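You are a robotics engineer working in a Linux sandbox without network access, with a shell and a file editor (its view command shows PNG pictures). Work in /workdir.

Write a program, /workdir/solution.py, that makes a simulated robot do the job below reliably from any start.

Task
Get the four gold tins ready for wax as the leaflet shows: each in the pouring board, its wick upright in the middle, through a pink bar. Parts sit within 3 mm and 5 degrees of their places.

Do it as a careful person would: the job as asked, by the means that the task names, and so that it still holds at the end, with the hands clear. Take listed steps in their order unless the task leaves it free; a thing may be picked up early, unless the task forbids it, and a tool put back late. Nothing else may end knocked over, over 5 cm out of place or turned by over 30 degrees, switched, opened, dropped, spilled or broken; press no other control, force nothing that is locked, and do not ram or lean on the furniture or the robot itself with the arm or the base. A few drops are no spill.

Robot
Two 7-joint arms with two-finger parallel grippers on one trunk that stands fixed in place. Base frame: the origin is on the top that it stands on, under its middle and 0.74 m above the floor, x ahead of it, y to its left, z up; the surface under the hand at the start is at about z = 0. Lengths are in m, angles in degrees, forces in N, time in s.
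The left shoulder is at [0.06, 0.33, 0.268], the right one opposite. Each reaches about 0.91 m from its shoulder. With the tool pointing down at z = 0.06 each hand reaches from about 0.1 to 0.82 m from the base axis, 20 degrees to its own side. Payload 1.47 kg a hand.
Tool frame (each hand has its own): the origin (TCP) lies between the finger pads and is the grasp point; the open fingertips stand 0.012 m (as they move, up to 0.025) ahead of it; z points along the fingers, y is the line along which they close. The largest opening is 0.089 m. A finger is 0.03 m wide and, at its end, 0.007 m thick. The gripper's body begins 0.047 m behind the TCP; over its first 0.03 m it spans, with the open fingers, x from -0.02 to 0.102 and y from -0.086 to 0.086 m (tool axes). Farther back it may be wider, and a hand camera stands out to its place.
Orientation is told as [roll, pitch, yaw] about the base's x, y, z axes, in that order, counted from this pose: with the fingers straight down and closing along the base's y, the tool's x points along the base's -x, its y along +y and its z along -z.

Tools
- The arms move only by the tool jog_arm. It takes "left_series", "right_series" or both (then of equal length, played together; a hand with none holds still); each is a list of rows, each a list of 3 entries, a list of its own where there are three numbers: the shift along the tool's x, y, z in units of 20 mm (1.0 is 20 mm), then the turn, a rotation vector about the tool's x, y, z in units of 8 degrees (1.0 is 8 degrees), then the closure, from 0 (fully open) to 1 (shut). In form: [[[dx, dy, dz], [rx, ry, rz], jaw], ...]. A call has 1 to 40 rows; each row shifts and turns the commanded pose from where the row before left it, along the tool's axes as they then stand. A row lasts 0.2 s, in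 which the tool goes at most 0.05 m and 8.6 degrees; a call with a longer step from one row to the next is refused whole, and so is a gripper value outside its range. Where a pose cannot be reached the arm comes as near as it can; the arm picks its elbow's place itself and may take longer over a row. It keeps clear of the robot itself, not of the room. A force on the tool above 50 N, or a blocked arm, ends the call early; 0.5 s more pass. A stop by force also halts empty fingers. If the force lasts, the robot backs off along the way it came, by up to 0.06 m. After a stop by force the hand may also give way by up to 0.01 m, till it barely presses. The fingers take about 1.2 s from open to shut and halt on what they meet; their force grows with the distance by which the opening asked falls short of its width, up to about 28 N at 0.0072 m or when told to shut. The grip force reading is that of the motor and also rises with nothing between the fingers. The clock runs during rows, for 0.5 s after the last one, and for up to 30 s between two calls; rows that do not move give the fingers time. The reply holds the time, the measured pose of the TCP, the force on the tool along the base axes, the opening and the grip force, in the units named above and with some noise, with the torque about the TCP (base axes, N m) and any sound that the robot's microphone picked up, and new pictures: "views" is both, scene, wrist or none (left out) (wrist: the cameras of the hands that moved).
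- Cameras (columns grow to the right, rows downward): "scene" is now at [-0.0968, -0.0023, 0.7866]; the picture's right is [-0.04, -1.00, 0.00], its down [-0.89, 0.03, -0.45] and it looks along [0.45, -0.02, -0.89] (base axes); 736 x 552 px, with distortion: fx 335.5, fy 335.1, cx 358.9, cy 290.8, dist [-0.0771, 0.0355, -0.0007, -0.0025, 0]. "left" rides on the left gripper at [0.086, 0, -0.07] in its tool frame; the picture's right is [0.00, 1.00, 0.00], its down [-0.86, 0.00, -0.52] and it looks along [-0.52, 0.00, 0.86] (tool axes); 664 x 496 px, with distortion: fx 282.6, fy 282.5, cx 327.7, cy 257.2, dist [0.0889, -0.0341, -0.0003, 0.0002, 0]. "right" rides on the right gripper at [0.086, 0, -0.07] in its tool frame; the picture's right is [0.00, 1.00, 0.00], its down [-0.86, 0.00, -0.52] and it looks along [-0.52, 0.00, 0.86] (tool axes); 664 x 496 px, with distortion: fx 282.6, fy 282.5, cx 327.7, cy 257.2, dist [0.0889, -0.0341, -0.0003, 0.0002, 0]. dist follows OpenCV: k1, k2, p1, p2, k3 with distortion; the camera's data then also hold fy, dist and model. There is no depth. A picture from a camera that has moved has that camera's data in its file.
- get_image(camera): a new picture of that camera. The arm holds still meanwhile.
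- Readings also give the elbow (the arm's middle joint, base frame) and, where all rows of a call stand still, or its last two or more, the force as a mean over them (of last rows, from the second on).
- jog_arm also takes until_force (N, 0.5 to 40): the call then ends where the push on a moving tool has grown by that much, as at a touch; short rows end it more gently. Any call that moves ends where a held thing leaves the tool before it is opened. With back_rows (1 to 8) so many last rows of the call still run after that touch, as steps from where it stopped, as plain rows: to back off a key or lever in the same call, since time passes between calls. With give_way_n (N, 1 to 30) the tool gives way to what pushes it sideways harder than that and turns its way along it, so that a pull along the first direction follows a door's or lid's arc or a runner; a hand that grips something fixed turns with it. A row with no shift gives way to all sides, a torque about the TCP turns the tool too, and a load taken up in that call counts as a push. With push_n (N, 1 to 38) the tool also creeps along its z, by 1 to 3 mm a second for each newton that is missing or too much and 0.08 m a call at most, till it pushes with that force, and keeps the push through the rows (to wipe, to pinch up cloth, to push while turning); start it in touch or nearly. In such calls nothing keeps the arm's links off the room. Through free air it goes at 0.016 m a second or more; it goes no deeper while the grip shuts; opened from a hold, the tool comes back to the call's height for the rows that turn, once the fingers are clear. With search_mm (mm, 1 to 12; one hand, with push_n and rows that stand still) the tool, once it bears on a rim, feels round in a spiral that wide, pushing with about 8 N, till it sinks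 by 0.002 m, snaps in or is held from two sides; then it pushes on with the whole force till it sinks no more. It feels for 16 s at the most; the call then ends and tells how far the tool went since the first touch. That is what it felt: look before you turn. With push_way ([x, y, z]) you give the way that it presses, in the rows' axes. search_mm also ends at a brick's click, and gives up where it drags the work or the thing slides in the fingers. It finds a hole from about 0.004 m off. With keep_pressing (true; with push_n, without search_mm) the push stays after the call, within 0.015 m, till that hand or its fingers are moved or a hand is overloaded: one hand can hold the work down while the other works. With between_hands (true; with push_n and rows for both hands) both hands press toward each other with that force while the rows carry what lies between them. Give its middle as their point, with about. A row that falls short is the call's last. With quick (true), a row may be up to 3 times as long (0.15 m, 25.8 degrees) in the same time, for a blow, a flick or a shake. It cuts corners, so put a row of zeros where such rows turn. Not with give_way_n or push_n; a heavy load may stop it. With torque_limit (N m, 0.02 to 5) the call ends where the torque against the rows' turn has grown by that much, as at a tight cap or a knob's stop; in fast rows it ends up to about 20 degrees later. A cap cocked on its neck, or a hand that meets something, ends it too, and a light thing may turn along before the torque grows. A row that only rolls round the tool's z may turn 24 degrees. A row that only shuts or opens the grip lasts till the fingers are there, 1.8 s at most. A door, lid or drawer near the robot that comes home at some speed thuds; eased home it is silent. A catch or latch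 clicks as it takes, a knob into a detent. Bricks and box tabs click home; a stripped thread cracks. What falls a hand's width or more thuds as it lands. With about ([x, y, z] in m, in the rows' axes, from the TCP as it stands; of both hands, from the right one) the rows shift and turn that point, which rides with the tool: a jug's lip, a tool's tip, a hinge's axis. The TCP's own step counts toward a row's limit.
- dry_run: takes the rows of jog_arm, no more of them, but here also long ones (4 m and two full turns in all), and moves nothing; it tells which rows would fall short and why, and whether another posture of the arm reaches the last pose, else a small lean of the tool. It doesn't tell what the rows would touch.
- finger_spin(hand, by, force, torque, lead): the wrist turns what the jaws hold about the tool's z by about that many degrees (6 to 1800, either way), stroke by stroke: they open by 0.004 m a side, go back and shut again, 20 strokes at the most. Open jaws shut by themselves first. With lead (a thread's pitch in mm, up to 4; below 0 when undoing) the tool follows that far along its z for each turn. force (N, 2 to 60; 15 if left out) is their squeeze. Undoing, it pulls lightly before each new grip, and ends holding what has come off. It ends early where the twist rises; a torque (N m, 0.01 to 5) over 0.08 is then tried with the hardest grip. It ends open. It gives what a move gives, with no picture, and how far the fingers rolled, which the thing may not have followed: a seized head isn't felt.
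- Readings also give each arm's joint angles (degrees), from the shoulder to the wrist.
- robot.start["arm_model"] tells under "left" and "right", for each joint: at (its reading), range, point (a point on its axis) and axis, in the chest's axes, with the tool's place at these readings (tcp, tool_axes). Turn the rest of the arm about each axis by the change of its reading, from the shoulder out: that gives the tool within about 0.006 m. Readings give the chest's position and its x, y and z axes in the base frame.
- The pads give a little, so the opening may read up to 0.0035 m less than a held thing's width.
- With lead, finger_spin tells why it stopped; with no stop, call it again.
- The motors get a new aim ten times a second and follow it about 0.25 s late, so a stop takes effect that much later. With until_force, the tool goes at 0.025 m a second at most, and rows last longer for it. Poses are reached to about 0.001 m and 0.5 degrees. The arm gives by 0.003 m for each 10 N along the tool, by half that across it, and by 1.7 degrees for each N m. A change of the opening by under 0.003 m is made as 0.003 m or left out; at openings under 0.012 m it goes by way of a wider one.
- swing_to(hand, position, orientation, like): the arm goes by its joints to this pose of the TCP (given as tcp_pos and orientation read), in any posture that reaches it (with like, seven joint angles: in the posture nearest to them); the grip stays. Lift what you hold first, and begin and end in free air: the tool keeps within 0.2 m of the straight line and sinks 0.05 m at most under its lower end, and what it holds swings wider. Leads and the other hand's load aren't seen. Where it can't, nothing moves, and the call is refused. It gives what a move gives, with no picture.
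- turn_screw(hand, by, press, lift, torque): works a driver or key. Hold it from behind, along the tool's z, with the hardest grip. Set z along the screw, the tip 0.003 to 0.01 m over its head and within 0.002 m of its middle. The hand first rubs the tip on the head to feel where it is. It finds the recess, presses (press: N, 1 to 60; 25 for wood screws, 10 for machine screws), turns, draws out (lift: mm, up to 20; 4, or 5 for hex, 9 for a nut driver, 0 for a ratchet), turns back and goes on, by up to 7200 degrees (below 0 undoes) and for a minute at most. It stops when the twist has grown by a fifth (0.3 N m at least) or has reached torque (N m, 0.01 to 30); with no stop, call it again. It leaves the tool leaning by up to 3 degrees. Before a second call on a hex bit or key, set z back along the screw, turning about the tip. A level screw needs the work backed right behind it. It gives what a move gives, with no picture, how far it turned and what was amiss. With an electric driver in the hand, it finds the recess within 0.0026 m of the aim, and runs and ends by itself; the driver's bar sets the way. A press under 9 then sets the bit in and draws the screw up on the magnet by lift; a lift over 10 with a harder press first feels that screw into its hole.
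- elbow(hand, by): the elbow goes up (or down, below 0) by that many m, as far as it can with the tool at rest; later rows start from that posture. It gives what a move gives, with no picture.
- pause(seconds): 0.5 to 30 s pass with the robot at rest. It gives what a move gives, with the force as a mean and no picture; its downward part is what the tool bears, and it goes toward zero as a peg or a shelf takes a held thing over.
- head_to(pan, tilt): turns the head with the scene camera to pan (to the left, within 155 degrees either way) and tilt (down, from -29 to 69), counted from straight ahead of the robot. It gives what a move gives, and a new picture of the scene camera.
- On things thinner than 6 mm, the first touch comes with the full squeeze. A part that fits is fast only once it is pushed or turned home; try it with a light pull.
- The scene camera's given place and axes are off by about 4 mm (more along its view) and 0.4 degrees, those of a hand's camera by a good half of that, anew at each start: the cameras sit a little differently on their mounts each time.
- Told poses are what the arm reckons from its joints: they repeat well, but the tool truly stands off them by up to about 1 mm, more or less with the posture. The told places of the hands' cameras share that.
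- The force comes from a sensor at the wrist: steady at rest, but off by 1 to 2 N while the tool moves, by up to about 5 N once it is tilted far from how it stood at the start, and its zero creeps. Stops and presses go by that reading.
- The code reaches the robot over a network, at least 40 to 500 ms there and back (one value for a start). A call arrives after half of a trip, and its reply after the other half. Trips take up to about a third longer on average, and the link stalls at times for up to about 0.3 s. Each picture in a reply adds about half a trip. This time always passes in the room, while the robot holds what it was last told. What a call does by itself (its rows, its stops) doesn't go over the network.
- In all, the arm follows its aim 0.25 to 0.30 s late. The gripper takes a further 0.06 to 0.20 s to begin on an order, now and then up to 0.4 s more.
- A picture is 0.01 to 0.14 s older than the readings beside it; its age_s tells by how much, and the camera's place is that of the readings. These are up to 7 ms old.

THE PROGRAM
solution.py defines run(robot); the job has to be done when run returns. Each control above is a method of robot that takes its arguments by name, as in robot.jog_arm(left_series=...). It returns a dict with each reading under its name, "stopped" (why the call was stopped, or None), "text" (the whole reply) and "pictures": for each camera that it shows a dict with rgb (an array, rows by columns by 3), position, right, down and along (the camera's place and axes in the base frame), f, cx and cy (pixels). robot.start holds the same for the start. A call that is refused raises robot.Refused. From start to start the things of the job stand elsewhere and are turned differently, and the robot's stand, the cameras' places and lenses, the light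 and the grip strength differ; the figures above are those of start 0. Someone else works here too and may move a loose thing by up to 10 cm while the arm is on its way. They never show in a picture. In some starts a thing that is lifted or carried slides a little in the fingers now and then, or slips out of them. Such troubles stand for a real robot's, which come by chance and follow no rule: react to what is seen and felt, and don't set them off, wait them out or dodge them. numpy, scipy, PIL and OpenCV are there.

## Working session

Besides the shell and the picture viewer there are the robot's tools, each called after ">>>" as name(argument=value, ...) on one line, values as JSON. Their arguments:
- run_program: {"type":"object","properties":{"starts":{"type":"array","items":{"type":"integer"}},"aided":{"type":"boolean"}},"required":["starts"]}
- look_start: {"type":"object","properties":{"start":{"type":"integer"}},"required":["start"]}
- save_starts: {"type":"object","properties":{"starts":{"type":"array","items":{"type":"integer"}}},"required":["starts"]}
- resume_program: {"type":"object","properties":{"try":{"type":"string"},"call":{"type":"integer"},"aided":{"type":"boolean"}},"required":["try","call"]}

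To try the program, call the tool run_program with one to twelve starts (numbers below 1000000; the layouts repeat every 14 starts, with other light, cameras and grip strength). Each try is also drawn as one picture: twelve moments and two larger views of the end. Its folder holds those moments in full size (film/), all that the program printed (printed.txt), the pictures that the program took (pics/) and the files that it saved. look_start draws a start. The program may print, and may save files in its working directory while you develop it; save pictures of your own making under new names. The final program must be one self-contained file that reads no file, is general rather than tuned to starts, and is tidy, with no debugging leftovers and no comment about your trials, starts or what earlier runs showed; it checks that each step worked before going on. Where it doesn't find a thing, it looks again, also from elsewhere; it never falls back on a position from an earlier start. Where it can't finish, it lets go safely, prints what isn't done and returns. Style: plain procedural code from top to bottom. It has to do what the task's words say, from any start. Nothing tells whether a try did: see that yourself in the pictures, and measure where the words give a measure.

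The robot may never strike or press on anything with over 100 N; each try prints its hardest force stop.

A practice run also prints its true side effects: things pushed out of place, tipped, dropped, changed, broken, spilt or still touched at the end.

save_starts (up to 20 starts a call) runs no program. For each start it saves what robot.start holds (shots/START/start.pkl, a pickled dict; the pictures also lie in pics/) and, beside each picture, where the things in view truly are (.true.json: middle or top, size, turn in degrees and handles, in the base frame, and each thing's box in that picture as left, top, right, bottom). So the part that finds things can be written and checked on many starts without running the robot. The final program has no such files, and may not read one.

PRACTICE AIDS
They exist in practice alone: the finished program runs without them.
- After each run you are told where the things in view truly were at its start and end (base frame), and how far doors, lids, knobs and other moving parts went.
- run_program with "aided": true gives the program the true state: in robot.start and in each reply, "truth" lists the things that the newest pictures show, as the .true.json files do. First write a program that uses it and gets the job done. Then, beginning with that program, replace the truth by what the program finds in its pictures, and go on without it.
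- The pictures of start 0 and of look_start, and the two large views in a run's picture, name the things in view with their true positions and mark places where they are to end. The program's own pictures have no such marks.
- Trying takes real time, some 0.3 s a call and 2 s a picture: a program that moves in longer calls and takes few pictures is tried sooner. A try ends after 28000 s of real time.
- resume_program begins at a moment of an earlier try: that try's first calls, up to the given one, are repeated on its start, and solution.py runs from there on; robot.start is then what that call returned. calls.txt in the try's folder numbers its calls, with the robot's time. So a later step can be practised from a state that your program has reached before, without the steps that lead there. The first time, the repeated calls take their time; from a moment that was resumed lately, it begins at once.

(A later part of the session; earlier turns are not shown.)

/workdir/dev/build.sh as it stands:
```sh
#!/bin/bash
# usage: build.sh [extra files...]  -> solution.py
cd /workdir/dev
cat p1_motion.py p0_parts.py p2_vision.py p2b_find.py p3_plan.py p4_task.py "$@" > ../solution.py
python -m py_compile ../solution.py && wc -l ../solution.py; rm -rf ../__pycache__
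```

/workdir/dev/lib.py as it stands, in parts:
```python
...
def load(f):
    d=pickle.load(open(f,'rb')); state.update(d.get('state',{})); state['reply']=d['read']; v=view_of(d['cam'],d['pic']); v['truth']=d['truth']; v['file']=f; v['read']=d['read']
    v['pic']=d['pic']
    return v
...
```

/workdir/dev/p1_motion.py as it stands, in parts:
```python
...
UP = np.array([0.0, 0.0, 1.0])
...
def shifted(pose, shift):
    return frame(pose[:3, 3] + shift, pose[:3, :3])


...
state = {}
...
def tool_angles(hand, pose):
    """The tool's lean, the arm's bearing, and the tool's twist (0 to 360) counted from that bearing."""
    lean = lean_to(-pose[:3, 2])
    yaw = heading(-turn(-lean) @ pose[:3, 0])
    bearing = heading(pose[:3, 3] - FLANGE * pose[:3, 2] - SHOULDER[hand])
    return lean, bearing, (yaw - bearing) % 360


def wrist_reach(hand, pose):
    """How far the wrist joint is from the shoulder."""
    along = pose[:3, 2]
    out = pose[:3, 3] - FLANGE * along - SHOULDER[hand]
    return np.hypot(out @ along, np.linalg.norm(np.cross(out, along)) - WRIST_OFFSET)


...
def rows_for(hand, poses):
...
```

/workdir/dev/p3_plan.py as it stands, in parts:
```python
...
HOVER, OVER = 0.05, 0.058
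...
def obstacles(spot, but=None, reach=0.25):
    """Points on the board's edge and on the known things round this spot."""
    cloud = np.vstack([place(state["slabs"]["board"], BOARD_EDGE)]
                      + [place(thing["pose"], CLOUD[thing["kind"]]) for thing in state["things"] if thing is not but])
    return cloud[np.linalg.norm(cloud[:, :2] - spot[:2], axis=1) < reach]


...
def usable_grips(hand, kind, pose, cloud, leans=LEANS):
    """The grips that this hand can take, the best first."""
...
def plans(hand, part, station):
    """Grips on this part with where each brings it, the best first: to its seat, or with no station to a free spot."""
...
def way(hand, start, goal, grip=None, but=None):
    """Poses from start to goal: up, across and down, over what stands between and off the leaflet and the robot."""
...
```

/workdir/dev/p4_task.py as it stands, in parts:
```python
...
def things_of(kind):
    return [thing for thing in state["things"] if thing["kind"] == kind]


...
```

>>> run_program(starts=[20,21,26], aided=true)

```text
start 20: the program ran to its end; ended at 1109 s after 597 calls; force stops 0; side effects: none; picture: runs/010_start20/film.png
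truly, at the start (base frame, m): pouring board middle [0.335, -0.08, 0.011], turned -87.0 degrees; gold tin middle [0.274, 0.41, 0.027], turned 145.0 degrees; waxed wick middle [0.246, -0.253, 0.043], turned -90.0 degrees; wick bar middle [0.205, -0.386, 0.011], turned -163.0 degrees; gold tin middle [0.406, 0.396, 0.027], turned 126.0 degrees; waxed wick middle [0.302, -0.253, 0.043], turned -90.0 degrees; wick bar middle [0.295, -0.322, 0.014], turned -67.0 degrees; gold tin middle [0.266, 0.307, 0.027], turned -106.0 degrees; waxed wick middle [0.358, -0.253, 0.043], turned -90.0 degrees; wick bar middle [0.358, -0.35, 0.014], turned -90.0 degrees; gold tin middle [0.388, 0.266, 0.027], turned 138.0 degrees; waxed wick middle [0.414, -0.253, 0.043], turned -90.0 degrees; wick bar middle [0.369, -0.48, 0.008], turned -42.0 degrees; wick leaflet middle [0.596, -0.035, 0.133], turned -90.0 degrees; wick board middle [0.33, -0.315, 0.003], turned -90.0 degrees; kraft card bundle middle [0.65, -0.41, 0.017], turned -88.0 degrees
truly, at the end (base frame, m): pouring board middle [0.335, -0.08, 0.011], turned -87.0 degrees; gold tin middle [0.284, -0.034, 0.033], turned 61.0 degrees; waxed wick middle [0.29, -0.131, 0.053], turned -74.0 degrees; wick bar middle [0.384, -0.124, 0.056], turned -86.0 degrees; gold tin middle [0.381, -0.028, 0.033], turned 54.0 degrees; waxed wick middle [0.38, -0.028, 0.053], turned -79.0 degrees; wick bar middle [0.284, -0.035, 0.056], turned 94.0 degrees; gold tin middle [0.29, -0.131, 0.033], turned -163.0 degrees; waxed wick middle [0.384, -0.123, 0.053], turned -19.0 degrees; wick bar middle [0.379, -0.029, 0.056], turned -87.0 degrees; gold tin middle [0.385, -0.123, 0.033], turned 86.0 degrees; waxed wick middle [0.284, -0.035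, 0.053], turned -27.0 degrees; wick bar middle [0.291, -0.13, 0.056], turned -86.0 degrees
 148 INJECT tin [384.8, 36.4, 37.7]
 172 SEARCH 11 -> 12 pics 21 23 tin None at [388.7, 40.0, 32.4] tilt 37.0 err [-0.3, 0.0, 0.4] truetilt 38
 263 INJECT wick [369.0, -140.1, 72.1]
 291 SEARCH 11 -> 12 pics 36 38 wick None at [362.3, -123.4, 54.6] tilt 18.2 err [-0.7, -0.4, 0.6] truetilt 19
 310 INJECT wick [379.3, -122.8, 72.4]
 339 SEARCH 11 -> 12 pics 42 44 wick None at [404.7, -125.8, 50.0] tilt 40.0 err [-1.3, 0.2, -0.0] truetilt 40
 471 take bar False 0.0889 pic 62
 491 SEARCH 11 -> 12 pics 64 66 bar None at [315.2, -369.5, 15.1] tilt 0.8 err [-0.8, 0.5, 1.1] truetilt 0 dyaw 0.4
 542 INJECT bar [287.8, -78.2, 107.0]
 568 SEARCH 11 -> 12 pics 74 76 bar None at [287.7, -74.3, 58.3] tilt 7.0 err [-0.3, -0.3, 0.3] truetilt 7 dyaw 0.0
 568 MOVE right bar [287.7, -74.3, 58.3] tilt 7 -> 1 cost 18 w 17 lean 10/17
 586 INJECT bar [285.1, -55.0, 112.2]
 617 SEARCH 11 -> 12 pics 81 83 bar None at [282.2, -92.2, 53.6] tilt 135.0 err [0.2, -0.2, 0.6] truetilt 135 dyaw -0.0
 617 MOVE right bar [282.2, -92.2, 53.6] tilt 135 -> None cost 44 w 14 lean 60/60
 626 take bar False 0.0222 pic 84
 638 inspect wick 1 False lost at [280.7, -31.6, 53.9] tilt 2.4 err [2.7, 22.4, 1.9] truetilt 34 pic 87
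 652 SEARCH 10 -> 12 pics 88 90 wick None at [277.0, -55.4, 53.7] tilt 35.0 err [-1.0, -1.4, 1.7] truetilt 34
 661 MOVE right wick [277.0, -55.4, 53.7] tilt 35 -> None cost 12 w 3 lean 20/15
 675 take wick False 0.0215 pic 93
 675 MOVE right wick [277.1, -56.7, 53.6] tilt 35 -> None cost 13 w 3 lean 10/25
 706 MOVE right bar [282.3, -92.3, 53.5] tilt 135 -> None cost 53 w 14 lean 60/60
1109 END pics 153 min elbow 0.2731 cpu 109

start 21: the program ran to its end; ended at 620 s after 396 calls; force stops 0; side effects: none; picture: runs/010_start21/film.png
truly, at the start (base frame, m): pouring board middle [0.284, -0.101, 0.011], turned -71.0 degrees; gold tin middle [0.181, 0.37, 0.026], turned 33.0 degrees; waxed wick middle [0.196, -0.303, 0.043], turned -90.0 degrees; wick bar middle [0.18, -0.371, 0.011], turned -10.0 degrees; gold tin middle [0.364, 0.369, 0.027], turned 7.0 degrees; waxed wick middle [0.252, -0.303, 0.043], turned -90.0 degrees; wick bar middle [0.252, -0.4, 0.014], turned -90.0 degrees; gold tin middle [0.254, 0.242, 0.027], turned -77.0 degrees; waxed wick middle [0.308, -0.303, 0.043], turned -90.0 degrees; wick bar middle [0.308, -0.4, 0.014], turned -90.0 degrees; gold tin middle [0.355, 0.28, 0.027], turned 94.0 degrees; waxed wick middle [0.364, -0.303, 0.043], turned -90.0 degrees; wick bar middle [0.414, -0.419, 0.011], turned 33.0 degrees; wick leaflet middle [0.561, -0.07, 0.133], turned -90.0 degrees; tin board middle [0.289, 0.296, 0.003], turned -77.0 degrees; wick board middle [0.28, -0.365, 0.003], turned -90.0 degrees
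truly, at the end (base frame, m): pouring board middle [0.284, -0.101, 0.011], turned -71.0 degrees; gold tin middle [0.314, -0.04, 0.033], turned -61.0 degrees; waxed wick middle [0.222, -0.07, 0.053], turned -43.0 degrees; wick bar middle [0.254, -0.163, 0.056], turned 109.0 degrees; gold tin middle [0.254, -0.163, 0.033], turned -66.0 degrees; waxed wick middle [0.315, -0.04, 0.053], turned -56.0 degrees; wick bar middle [0.314, -0.04, 0.056], turned -71.0 degrees; gold tin middle [0.346, -0.13, 0.033], turned -104.0 degrees; waxed wick middle [0.254, -0.163, 0.053], turned -60.0 degrees; wick bar middle [0.292, -0.138, 0.03], turned -39.0 degrees; gold tin middle [0.222, -0.071, 0.033], turned 37.0 degrees; waxed wick middle [0.346, -0.129, 0.053], turned -49.0 degrees; wick bar middle [0.347, -0.129, 0.056], turned 109.0 degrees; wick board middle [0.28, -0.365, 0.003], turned -90.0 degrees
 104 INJECT tin [272.7, -83.6, 54.4]
 123 SEARCH 11 -> 12 pics 17 19 tin None at [271.3, -91.5, 43.9] tilt 0.7 err [0.3, -0.5, 0.9] truetilt 0
 230 INJECT wick [312.4, -154.4, 72.5]
 256 SEARCH 11 -> 12 pics 36 38 wick None at [312.4, -154.3, 58.0] tilt 0.1 err [0.4, -0.3, -1.0] truetilt 0
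 268 INJECT wick [312.5, -153.7, 71.9]
 293 SEARCH 11 -> 12 pics 42 44 wick None at [307.8, -154.7, 58.0] tilt 0.0 err [-0.2, 0.3, -1.0] truetilt 0
 396 MOVE right bar [180.0, -370.8, 9.9] tilt 5 -> 0 cost 19 w 17 lean 30/35
 411 INJECT bar [257.6, -185.0, 112.4]
 433 SEARCH 11 -> 12 pics 65 67 bar None at [255.4, -208.5, 33.4] tilt 53.7 err [0.4, -0.5, -0.6] truetilt 54 dyaw -0.3
 433 MOVE right bar [255.4, -208.5, 33.4] tilt 54 -> 3 cost 25 w 14 lean 52/2
 483 INJECT bar [312.1, -138.0, 106.9]
 506 SEARCH 11 -> 12 pics 75 77 bar None at [292.7, -138.1, 29.4] tilt 177.0 err [0.7, -0.1, -0.6] truetilt 180 dyaw -0.2
 578 SEARCH 11 -> 12 pics 87 89 bar None at [292.3, -138.0, 29.7] tilt 176.9 err [0.3, 0.0, -0.3] truetilt 180 dyaw -0.3
 596 SEARCH 11 -> 12 pics 91 93 bar None at [292.4, -138.0, 29.5] tilt 177.8 err [0.4, 0.0, -0.5] truetilt 180 dyaw -0.3
 614 SEARCH 11 -> 12 pics 95 97 bar None at [292.3, -138.2, 29.2] tilt 176.9 err [0.3, -0.2, -0.8] truetilt 180 dyaw -0.3
Not done: 1 of the 4 bars are not in place.
 620 END pics 97 min elbow 0.434 cpu 50

start 26: the program ran to its end; ended at 869 s after 649 calls; force stops 0; side effects: none; picture: runs/010_start26/film.png
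truly, at the start (base frame, m): pouring board middle [0.339, -0.09, 0.011], turned -88.0 degrees; gold tin middle [0.282, 0.396, 0.027], turned -86.0 degrees; waxed wick middle [0.246, -0.253, 0.043], turned -90.0 degrees; wick bar middle [0.166, -0.307, 0.008], turned 141.0 degrees; gold tin middle [0.374, 0.402, 0.027], turned -86.0 degrees; waxed wick middle [0.302, -0.253, 0.043], turned -90.0 degrees; wick bar middle [0.302, -0.35, 0.014], turned -90.0 degrees; gold tin middle [0.288, 0.308, 0.027], turned -86.0 degrees; waxed wick middle [0.358, -0.253, 0.043], turned -90.0 degrees; wick bar middle [0.35, -0.328, 0.014], turned -84.0 degrees; gold tin middle [0.402, 0.263, 0.026], turned -77.0 degrees; waxed wick middle [0.414, -0.253, 0.043], turned -90.0 degrees; wick bar middle [0.472, -0.414, 0.009], turned -147.0 degrees; wick leaflet middle [0.603, -0.025, 0.133], turned -91.0 degrees; wick board middle [0.33, -0.315, 0.003], turned -90.0 degrees; kraft card bundle middle [0.65, -0.41, 0.017], turned -88.0 degrees
truly, at the end (base frame, m): pouring board middle [0.339, -0.09, 0.011], turned -88.0 degrees; gold tin middle [0.386, -0.039, 0.033], turned -159.0 degrees; waxed wick middle [0.29, -0.043, 0.053], turned -59.0 degrees; wick bar middle [0.166, -0.307, 0.008], turned 141.0 degrees; gold tin middle [0.29, -0.043, 0.033], turned -162.0 degrees; waxed wick middle [0.293, -0.139, 0.053], turned -74.0 degrees; wick bar middle [0.386, -0.04, 0.056], turned -88.0 degrees; gold tin middle [0.292, -0.139, 0.033], turned -142.0 degrees; waxed wick middle [0.389, -0.136, 0.053], turned -1.0 degrees; wick bar middle [0.388, -0.136, 0.056], turned 91.0 degrees; gold tin middle [0.389, -0.136, 0.033], turned -117.0 degrees; waxed wick middle [0.386, -0.04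, 0.053], turned -63.0 degrees; wick bar middle [0.289, -0.043, 0.056], turned -88.0 degrees
 196 INJECT wick [370.9, -146.8, 72.2]
 221 SEARCH 11 -> 12 pics 30 32 wick None at [366.1, -131.4, 54.0] tilt 15.4 err [0.1, -0.4, -0.0] truetilt 15
 262 INJECT wick [355.6, -115.8, 71.6]
 286 SEARCH 11 -> 12 pics 40 42 wick None at [357.3, -111.4, 60.1] tilt 0.4 err [0.3, -0.4, 1.1] truetilt 0
 379 INJECT bar [382.0, -55.6, 106.5]
 402 SEARCH 11 -> 12 pics 59 61 bar None at [373.9, -38.5, 61.7] tilt 177.4 err [0.9, -0.5, -0.3] truetilt 180 dyaw 0.1
 402 MOVE right bar [373.9, -38.5, 61.7] tilt 177 -> None cost 71 w 72 lean 38/35
 471 MOVE left bar [166.4, -306.9, 8.0] tilt 2 -> 1 cost 28 w 72 lean 52/54
 482   stop left fell short [18.9, -66.4, 71.1] [0.2, -0.3, 0.7]
 482 take bar False 0.0887 pic 68
 490 MOVE right bar [472.3, -414.7, 7.5] tilt 89 -> None cost 52 w 72 lean 0/1
 517 INJECT bar [364.8, -355.3, 34.9]
 543 SEARCH 11 -> 12 pics 72 74 bar None at [368.6, -379.2, 13.3] tilt 179.5 err [0.6, 0.8, -0.7] truetilt 180 dyaw 0.2
 549 MOVE right bar [368.6, -379.2, 13.3] tilt 180 -> None cost 68 w 72 lean 45/30
 580 MOVE right bar [340.0, -350.0, 16.5] tilt 105 -> None cost 28 w 72 lean 52/38
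 637 MOVE right bar [320.0, -530.0, 13.3] tilt 105 -> None cost 28 w 72 lean 30/60
 684 take bar False 0.0887 pic 88
 703 SEARCH 11 -> 12 pics 90 92 bar None at [320.4, -508.8, 7.3] tilt 89.0 err [0.4, 0.2, -1.7] truetilt 90 dyaw 0.1
 708 MOVE right bar [320.4, -508.8, 7.3] tilt 89 -> 2 cost 20 w 72 lean 60/29
 788 SEARCH 11 -> 12 pics 98 100 bar None at [166.2, -307.4, 8.2] tilt 2.0 err [0.2, -0.4, 0.2] truetilt 0 dyaw 0.5
 826 SEARCH 11 -> 12 pics 102 104 bar None at [166.0, -307.3, 8.1] tilt 2.0 err [-0.0, -0.3, 0.1] truetilt 0 dyaw 0.4
Not done: 1 of the 4 bars are not in place.
 868 END pics 108 min elbow 0.2267 cpu 88
```

```bash
cd /workdir; grep -v "  pic\|  board\|in_place\|threaded\|refit wick" runs/010_start26/log.txt | awk '($1>455 && $1<492) || ($1>575 && $1<790)' | cut -c1-170 | uniq -c -f1 | cut -c5- | head -120
```

```text
  1  459   stop right stopped in row 13 (right hand): the force on the tool changed by as much as was asked; the commanded pose now  [0.8, -0.2, 3.6] [0.9, 0.3, 0.4]
  1  459 bring bar True [0.8, -0.2, 0.6] 0.072
  1  464   refit bar True [0.93] seen 1.00 strain 0.2 at [386.0, -40.6, 55.1] tilt 0.4 err [-0.0, -0.6, -0.9] truetilt 0 dyaw -0.1
  1  464 inspect bar 0 True known at [386.0, -40.6, 55.1] tilt 0.4 err [-0.0, -0.6, -0.9] truetilt 0 dyaw -0.1 pic 68
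  1  464 plan right bar [166.7, -306.7, 0.2] -> 1 None cpu 0.1
  2  464   unreachable
  1  464 plan right bar [166.7, -306.7, 0.2] -> 2 None cpu 0.1
  1  464 plan right bar [166.7, -306.7, 0.2] -> 3 None cpu 0.1
  3  464   unreachable
  1  464 plan right bar [166.7, -306.7, 0.2] -> None None cpu 0.5
  1  471 park right [9.2, -28.1, -58.9, 116.8, -24.2, 79.6, 78.3]
  4  471   unreachable
  1  471 plan left bar [166.7, -306.7, 0.2] -> 1 cost 27.9 put 10.7 w 0.072/0.089 tilt 52/54 twist 114/41 cpu 0.7
  1  471 MOVE left bar [166.4, -306.9, 8.0] tilt 2 -> 1 cost 28 w 72 lean 52/54
  1  482   stop left fell short [18.9, -66.4, 71.1] [0.2, -0.3, 0.7]
  1  482 take bar False 0.0887 pic 68
  1  482 plan right bar [166.7, -306.7, 0.2] -> 1 None cpu 0.1
  1  490 park left [-114.0, 96.5, 140.4, 108.5, -77.3, 139.7, -32.5]
  2  490   unreachable
  1  490 plan right bar [166.7, -306.7, 0.2] -> 2 None cpu 0.2
  1  490 plan right bar [166.7, -306.7, 0.2] -> 3 None cpu 0.1
  3  490   unreachable
  1  490 plan right bar [166.7, -306.7, 0.2] -> None None cpu 0.5
  6  490   unreachable
  1  490 plan left bar [166.7, -306.7, 0.2] -> 1 None cpu 0.7
  6  490   unreachable
  1  490 plan left bar [166.7, -306.7, 0.2] -> 2 None cpu 0.5
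  6  490   unreachable
  1  490 plan left bar [166.7, -306.7, 0.2] -> 3 None cpu 0.9
  6  490   unreachable
  1  490 plan left bar [166.7, -306.7, 0.2] -> None None cpu 1.0
  1  490 plan right bar [468.2, -408.1, 7.4] -> 1 None cpu 0.1
  1  490 plan right bar [468.2, -408.1, 7.4] -> 2 None cpu 0.1
  1  490 plan right bar [468.2, -408.1, 7.4] -> 3 None cpu 0.1
  1  490 plan right bar [468.2, -408.1, 7.4] -> None cost 52.3 put 48.4 w 0.072/0.089 tilt 0/1 twist 134/105 cpu 1.1
  1  490 MOVE right bar [472.3, -414.7, 7.5] tilt 89 -> None cost 52 w 72 lean 0/1
  1  578   stop right stopped in row 5 (right hand): the force on the tool changed by as much as was asked; the commanded pose now l [0.0, -0.5, 2.2] [0.2, -0.3, -0.8]
  1  578 bring bar True [0.0, -0.5, -0.8] 0.072
  1  580 plan right bar [338.7, -357.4, 18.5] -> 1 None cpu 0.1
  1  580 plan right bar [338.7, -357.4, 18.5] -> 2 None cpu 0.1
  1  580 plan right bar [338.7, -357.4, 18.5] -> 3 None cpu 0.1
  1  580 plan right bar [338.7, -357.4, 18.5] -> None cost 28.0 put 17.0 w 0.072/0.089 tilt 52/38 twist 50/139 cpu 1.0
  1  580 MOVE right bar [340.0, -350.0, 16.5] tilt 105 -> None cost 28 w 72 lean 52/38
  1  585   refit bar True [0.9] seen 1.00 strain 0.5 at [340.0, -352.7, 16.0] tilt 104.1 err [-0.0, -0.7, 1.0] truetilt 90 dyaw -0.5
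  1  585 plan right bar [338.6, -360.1, 17.9] -> None cost 26.9 put 16.4 w 0.072/0.089 tilt 52/37 twist 50/139 cpu 1.0
  1  591   refit bar True [0.83] seen 1.00 strain 0.2 at [339.6, -353.1, 15.6] tilt 103.8 err [-0.4, -1.1, 0.6] truetilt 90 dyaw -0.2
  1  593 take bar True 0.0724 pic 79
  1  597   hold moved [-0.9, 0.3, 1.7] [-0.1 -5.  -0.2] at [319.4, -348.9, 39.2] tilt 10.1 err [-0.6, -0.9, -0.8] truetilt 1 dyaw -1.5
  1  600 bring bar True [-0.1, -0.3, -3.0] 0.0724
  1  603 plan right bar [320.7, -351.9, 12.1] -> 1 cost 3.8 put 1.1 w 0.072/0.089 tilt 10/5 twist 105/133 cpu 0.2
  1  603 MOVE right bar [320.0, -350.0, 19.5] tilt 15 -> 1 cost 4 w 72 lean 10/5
  1  606   refit bar True [0.81] seen 1.00 strain 1.5 at [320.6, -351.9, 16.5] tilt 15.2 err [0.6, -1.9, 2.5] truetilt 0 dyaw -0.1
  1  606 plan right bar [321.3, -353.8, 9.0] -> 1 cost 3.6 put 1.1 w 0.072/0.089 tilt 10/5 twist 105/133 cpu 0.2
  1  611   refit bar True [0.68] seen 1.00 strain 1.0 at [319.9, -351.3, 14.5] tilt 13.8 err [-0.1, -1.3, 0.5] truetilt 0 dyaw -1.6
  1  614 take bar True 0.072 pic 82
  1  620   hold moved [-1.5, -0.2, 2.7] [-0.   0.7  0.3] at [286.8, -42.7, 111.1] tilt 0.8 err [0.8, 0.3, -0.9] truetilt 15 dyaw -0.4
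  1  625   stop right stopped in row 13 (right hand): the force on the tool changed by as much as was asked; the commanded pose now  [-0.8, -0.3, 5.2] [0.3, 0.1, 0.6]
  1  625 bring bar True [-0.8, -0.3, 2.2] 0.072
  1  629   refit bar True [0.88] seen 1.00 strain 0.3 at [288.6, -43.5, 55.0] tilt 0.2 err [-0.4, -0.5, -1.0] truetilt 0 dyaw 0.4
  1  629 inspect bar 1 True known at [288.6, -43.5, 55.0] tilt 0.2 err [-0.4, -0.5, -1.0] truetilt 0 dyaw 0.4 pic 84
  2  629   unreachable
  1  629 plan right bar [166.7, -306.7, 0.2] -> 2 None cpu 0.2
  1  629 plan right bar [166.7, -306.7, 0.2] -> 3 None cpu 0.1
  3  629   unreachable
  1  629 plan right bar [166.7, -306.7, 0.2] -> None None cpu 0.7
  1  637 park right [-13.3, -18.0, -42.8, 117.9, -12.9, 75.5, 68.4]
  6  637   unreachable
  1  637 plan left bar [166.7, -306.7, 0.2] -> 2 None cpu 0.6
  6  637   unreachable
  1  637 plan left bar [166.7, -306.7, 0.2] -> 3 None cpu 1.0
  6  637   unreachable
  1  637 plan left bar [166.7, -306.7, 0.2] -> None None cpu 1.3
  1  637 plan right bar [323.7, -523.5, 15.3] -> 2 None cpu 0.2
  1  637 plan right bar [323.7, -523.5, 15.3] -> 3 None cpu 0.2
  1  637 plan right bar [323.7, -523.5, 15.3] -> None cost 28.4 put 22.6 w 0.072/0.089 tilt 30/60 twist 118/84 cpu 1.3
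  1  637 MOVE right bar [320.0, -530.0, 13.3] tilt 105 -> None cost 28 w 72 lean 30/60
  1  649   refit bar True [0.79] seen 1.00 strain 2.1 at [322.5, -526.2, 9.0] tilt 105.1 err [-0.5, -1.2, 0.0] truetilt 90 dyaw -3.7
  1  649 plan right bar [326.7, -520.0, 11.1] -> None cost 29.0 put 22.7 w 0.072/0.089 tilt 30/60 twist 114/83 cpu 1.2
  1  655   refit bar True [0.63] seen 1.00 strain 0.9 at [324.4, -523.3, 7.2] tilt 105.0 err [1.4, 1.7, -1.8] truetilt 90 dyaw -3.2
  1  657 take bar True 0.0728 pic 86
  1  661   hold moved [-1.4, 0.1, 1.0] [-0.1 -0.1  1.2] at [320.4, -530.2, 34.9] tilt 14.8 err [-0.6, -0.2, -0.1] truetilt 4 dyaw 1.3
  1  665   stop right stopped in row 5 (right hand): the force on the tool changed by as much as was asked; the commanded pose now l [0.3, -0.1, 0.9] [0.9, 0.8, 0.9]
  1  665 bring bar True [0.3, -0.1, -2.1] 0.0728
  2  667   unreachable
  1  667 plan right bar [166.7, -306.7, 0.2] -> 2 None cpu 0.2
  1  667 plan right bar [166.7, -306.7, 0.2] -> 3 None cpu 0.1
  3  667   unreachable
  1  667 plan right bar [166.7, -306.7, 0.2] -> None None cpu 0.6
  1  673 park right [-27.0, -14.4, -32.0, 117.6, -7.8, 74.9, 63.7]
  6  673   unreachable
  1  673 plan left bar [166.7, -306.7, 0.2] -> 2 None cpu 0.6
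  6  673   unreachable
  1  673 plan left bar [166.7, -306.7, 0.2] -> 3 None cpu 1.0
  6  673   unreachable
  1  673 plan left bar [166.7, -306.7, 0.2] -> None None cpu 1.2
  1  673 plan right bar [320.0, -528.0, 8.9] -> 2 cost 2.9 put 1.1 w 0.072/0.089 tilt 10/5 twist 133/149 cpu 0.2
  1  673 MOVE right bar [320.0, -530.0, 16.4] tilt 15 -> 2 cost 3 w 72 lean 10/5
  1  684   refit bar False [0.43] seen 1.00 strain 1.5 at [320.2, -518.1, 16.3] tilt 15.3 err [0.2, -9.1, 7.3] truetilt 90 dyaw 0.1
  1  684 take bar False 0.0887 pic 88
  1  689   refit bar True [0.86] seen 1.00 strain 0.3 at [387.4, -39.8, 54.9] tilt 1.0 err [1.4, 0.2, -1.1] truetilt 0 dyaw -0.5
  1  689   refit bar True [0.81] seen 1.00 strain 0.4 at [288.8, -42.4, 54.3] tilt 1.0 err [-0.2, 0.6, -1.7] truetilt 0 dyaw 0.3
  1  703   found bar [0.91] score 0.00 seen 1.00 at [320.4, -508.8, 7.3] tilt 89.0 err [0.4, 0.2, -1.7] truetilt 90 dyaw 0.1
  1  703 look_over [320.0, -528.0, 0.0] 12 ['board', 'wick mat', 'tin mat']
  1  703 SEARCH 11 -> 12 pics 90 92 bar None at [320.4, -508.8, 7.3] tilt 89.0 err [0.4, 0.2, -1.7] truetilt 90 dyaw 0.1
  2  703   unreachable
  1  703 plan right bar [166.7, -306.7, 0.2] -> 2 None cpu 0.2
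  1  703 plan right bar [166.7, -306.7, 0.2] -> 3 None cpu 0.1
  3  703   unreachable
  1  703 plan right bar [166.7, -306.7, 0.2] -> None None cpu 0.6
  1  708 park right [-22.9, -15.2, -35.6, 117.9, -9.0, 74.8, 64.8]
  6  708   unreachable
  1  708 plan left bar [166.7, -306.7, 0.2] -> 2 None cpu 0.5
  6  708   unreachable
  1  708 plan left bar [166.7, -306.7, 0.2] -> 3 None cpu 1.1
  6  708   unreachable
  1  708 plan left bar [166.7, -306.7, 0.2] -> None None cpu 1.2
  1  708 plan right bar [320.1, -516.6, 7.2] -> 2 cost 20.1 put 7.7 w 0.072/0.089 tilt 60/29 twist 80/159 cpu 0.2
  1  708 MOVE right bar [320.4, -508.8, 7.3] tilt 89 -> 2 cost 20 w 72 lean 60/29
  1  719   refit bar True [0.92] seen 1.00 strain 0.7 at [320.6, -510.1, 7.3] tilt 90.5 err [0.6, -1.1, -1.7] truetilt 90 dyaw -0.2
  1  719 plan right bar [320.3, -517.9, 7.4] -> 2 cost 20.1 put 7.5 w 0.072/0.089 tilt 60/30 twist 78/317 cpu 0.3
```

```bash
cd /workdir; grep -n "46[3-5]\.[0-9] s" runs/010_start26/calls.txt | head; cat > dev/e4.py <<'E'


import pickle
def run(robot):
    d=pickle.load(open('/workdir/runs/010_start26/068_right_inspect.pkl','rb'))
    state.update(d['state']); state.update(robot=robot,reply=robot.start)
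    print(robot.start['right_joint angles'],robot.start['right_elbow'])
    part=min(things_of('bar'),key=lambda t:t['pose'][0,3]); hand='right'
    def dry(poses):
        kept=poses[::-1][::int(np.ceil(len(poses)/40))][::-1]
        t=robot.dry_run(right_series=rows_for(hand,kept))['text']; return len(kept),t[:420]
    for g in plans(hand,part,None)[:4]:
        hover=shifted(g['tool'],UP*HOVER); w=way(hand,state['aim'][hand],hover)
        print('w',g['width'],'lean',g['lean'],'cost %.1f'%g['cost'],'reach %.3f %.3f'%(wrist_reach(hand,g['tool']),wrist_reach(hand,hover)),np.round(tool_angles(hand,g['tool'])[1:]),'min reach',min(round(wrist_reach(hand,p),3) for p in w))
        print('   ',dry(w+[g['tool']]))
    for g in usable_grips(hand,'bar',part['pose'],obstacles(part['pose'][:3,3],part))[:14]:
        print('w',g['width'],'lean',g['lean'],'cost %.1f'%g['cost'],'reach %.3f'%wrist_reach(hand,g['tool']),np.round(tool_angles(hand,g['tool'])[1:]))
E
dev/build.sh e4.py
```

```text
286:286 463.5 s jog_arm
287:287 463.7 s get_image
288:288 464.3 s dry_run
289:289 464.6 s dry_run
290:290 465.3 s dry_run
291:291 465.6 s dry_run
292:292 465.9 s dry_run
1452 ../solution.py
```

```bash
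cd /workdir; ls; ls dev; cat dev/build.sh; wc -l dev/p*.py; cat dev/e4.py; cat /tmp/ed.py; cat /tmp/mode.py
```

```text
dev
pics
runs
shots
solution.py
start0
base.py
build.sh
cam.py
drops.py
e1.py
e2.py
e3.py
e4.py
faults.py
lib.py
mounts.pkl
p0_parts.py
p1_motion.py
p2_vision.py
p2b_find.py
p3_plan.py
p4_task.py
psheet.py
sheet.py
wrap.py
#!/bin/bash
# usage: build.sh [extra files...]  -> solution.py
cd /workdir/dev
cat p1_motion.py p0_parts.py p2_vision.py p2b_find.py p3_plan.py p4_task.py "$@" > ../solution.py
python -m py_compile ../solution.py && wc -l ../solution.py; rm -rf ../__pycache__
   95 dev/p0_parts.py
  196 dev/p1_motion.py
  173 dev/p2_vision.py
  271 dev/p2b_find.py
  251 dev/p3_plan.py
  449 dev/p4_task.py
   11 dev/psheet.py
 1446 total


import pickle
def run(robot):
    d=pickle.load(open('/workdir/runs/010_start26/068_right_inspect.pkl','rb'))
    state.update(d['state']); state.update(robot=robot,reply=robot.start)
    print(robot.start['right_joint angles'],robot.start['right_elbow'])
    part=min(things_of('bar'),key=lambda t:t['pose'][0,3]); hand='right'
    def dry(poses):
        kept=poses[::-1][::int(np.ceil(len(poses)/40))][::-1]
        t=robot.dry_run(right_series=rows_for(hand,kept))['text']; return len(kept),t[:420]
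    for g in plans(hand,part,None)[:4]:
        hover=shifted(g['tool'],UP*HOVER); w=way(hand,state['aim'][hand],hover)
        print('w',g['width'],'lean',g['lean'],'cost %.1f'%g['cost'],'reach %.3f %.3f'%(wrist_reach(hand,g['tool']),wrist_reach(hand,hover)),np.round(tool_angles(hand,g['tool'])[1:]),'min reach',min(round(wrist_reach(hand,p),3) for p in w))
        print('   ',dry(w+[g['tool']]))
    for g in usable_grips(hand,'bar',part['pose'],obstacles(part['pose'][:3,3],part))[:14]:
        print('w',g['width'],'lean',g['lean'],'cost %.1f'%g['cost'],'reach %.3f'%wrist_reach(hand,g['tool']),np.round(tool_angles(hand,g['tool'])[1:]))
import os; os.chdir('/workdir/dev')
def sub(f,a,b):
    s=open(f).read(); assert s.count(a)==1,(f,a,s.count(a)); open(f,'w').write(s.replace(a,b))
def between(f,a,b,new):
    s=open(f).read(); i=s.index(a); j=s.index(b,i) if b else len(s); open(f,'w').write(s[:i]+new+s[j:])
FAULTS={'tin':(0.3,1,(0.4,0.95)),'wick':(0.5,2,(0.35,0.8)),'bar':(0.5,2,(0.45,0.95))}
```

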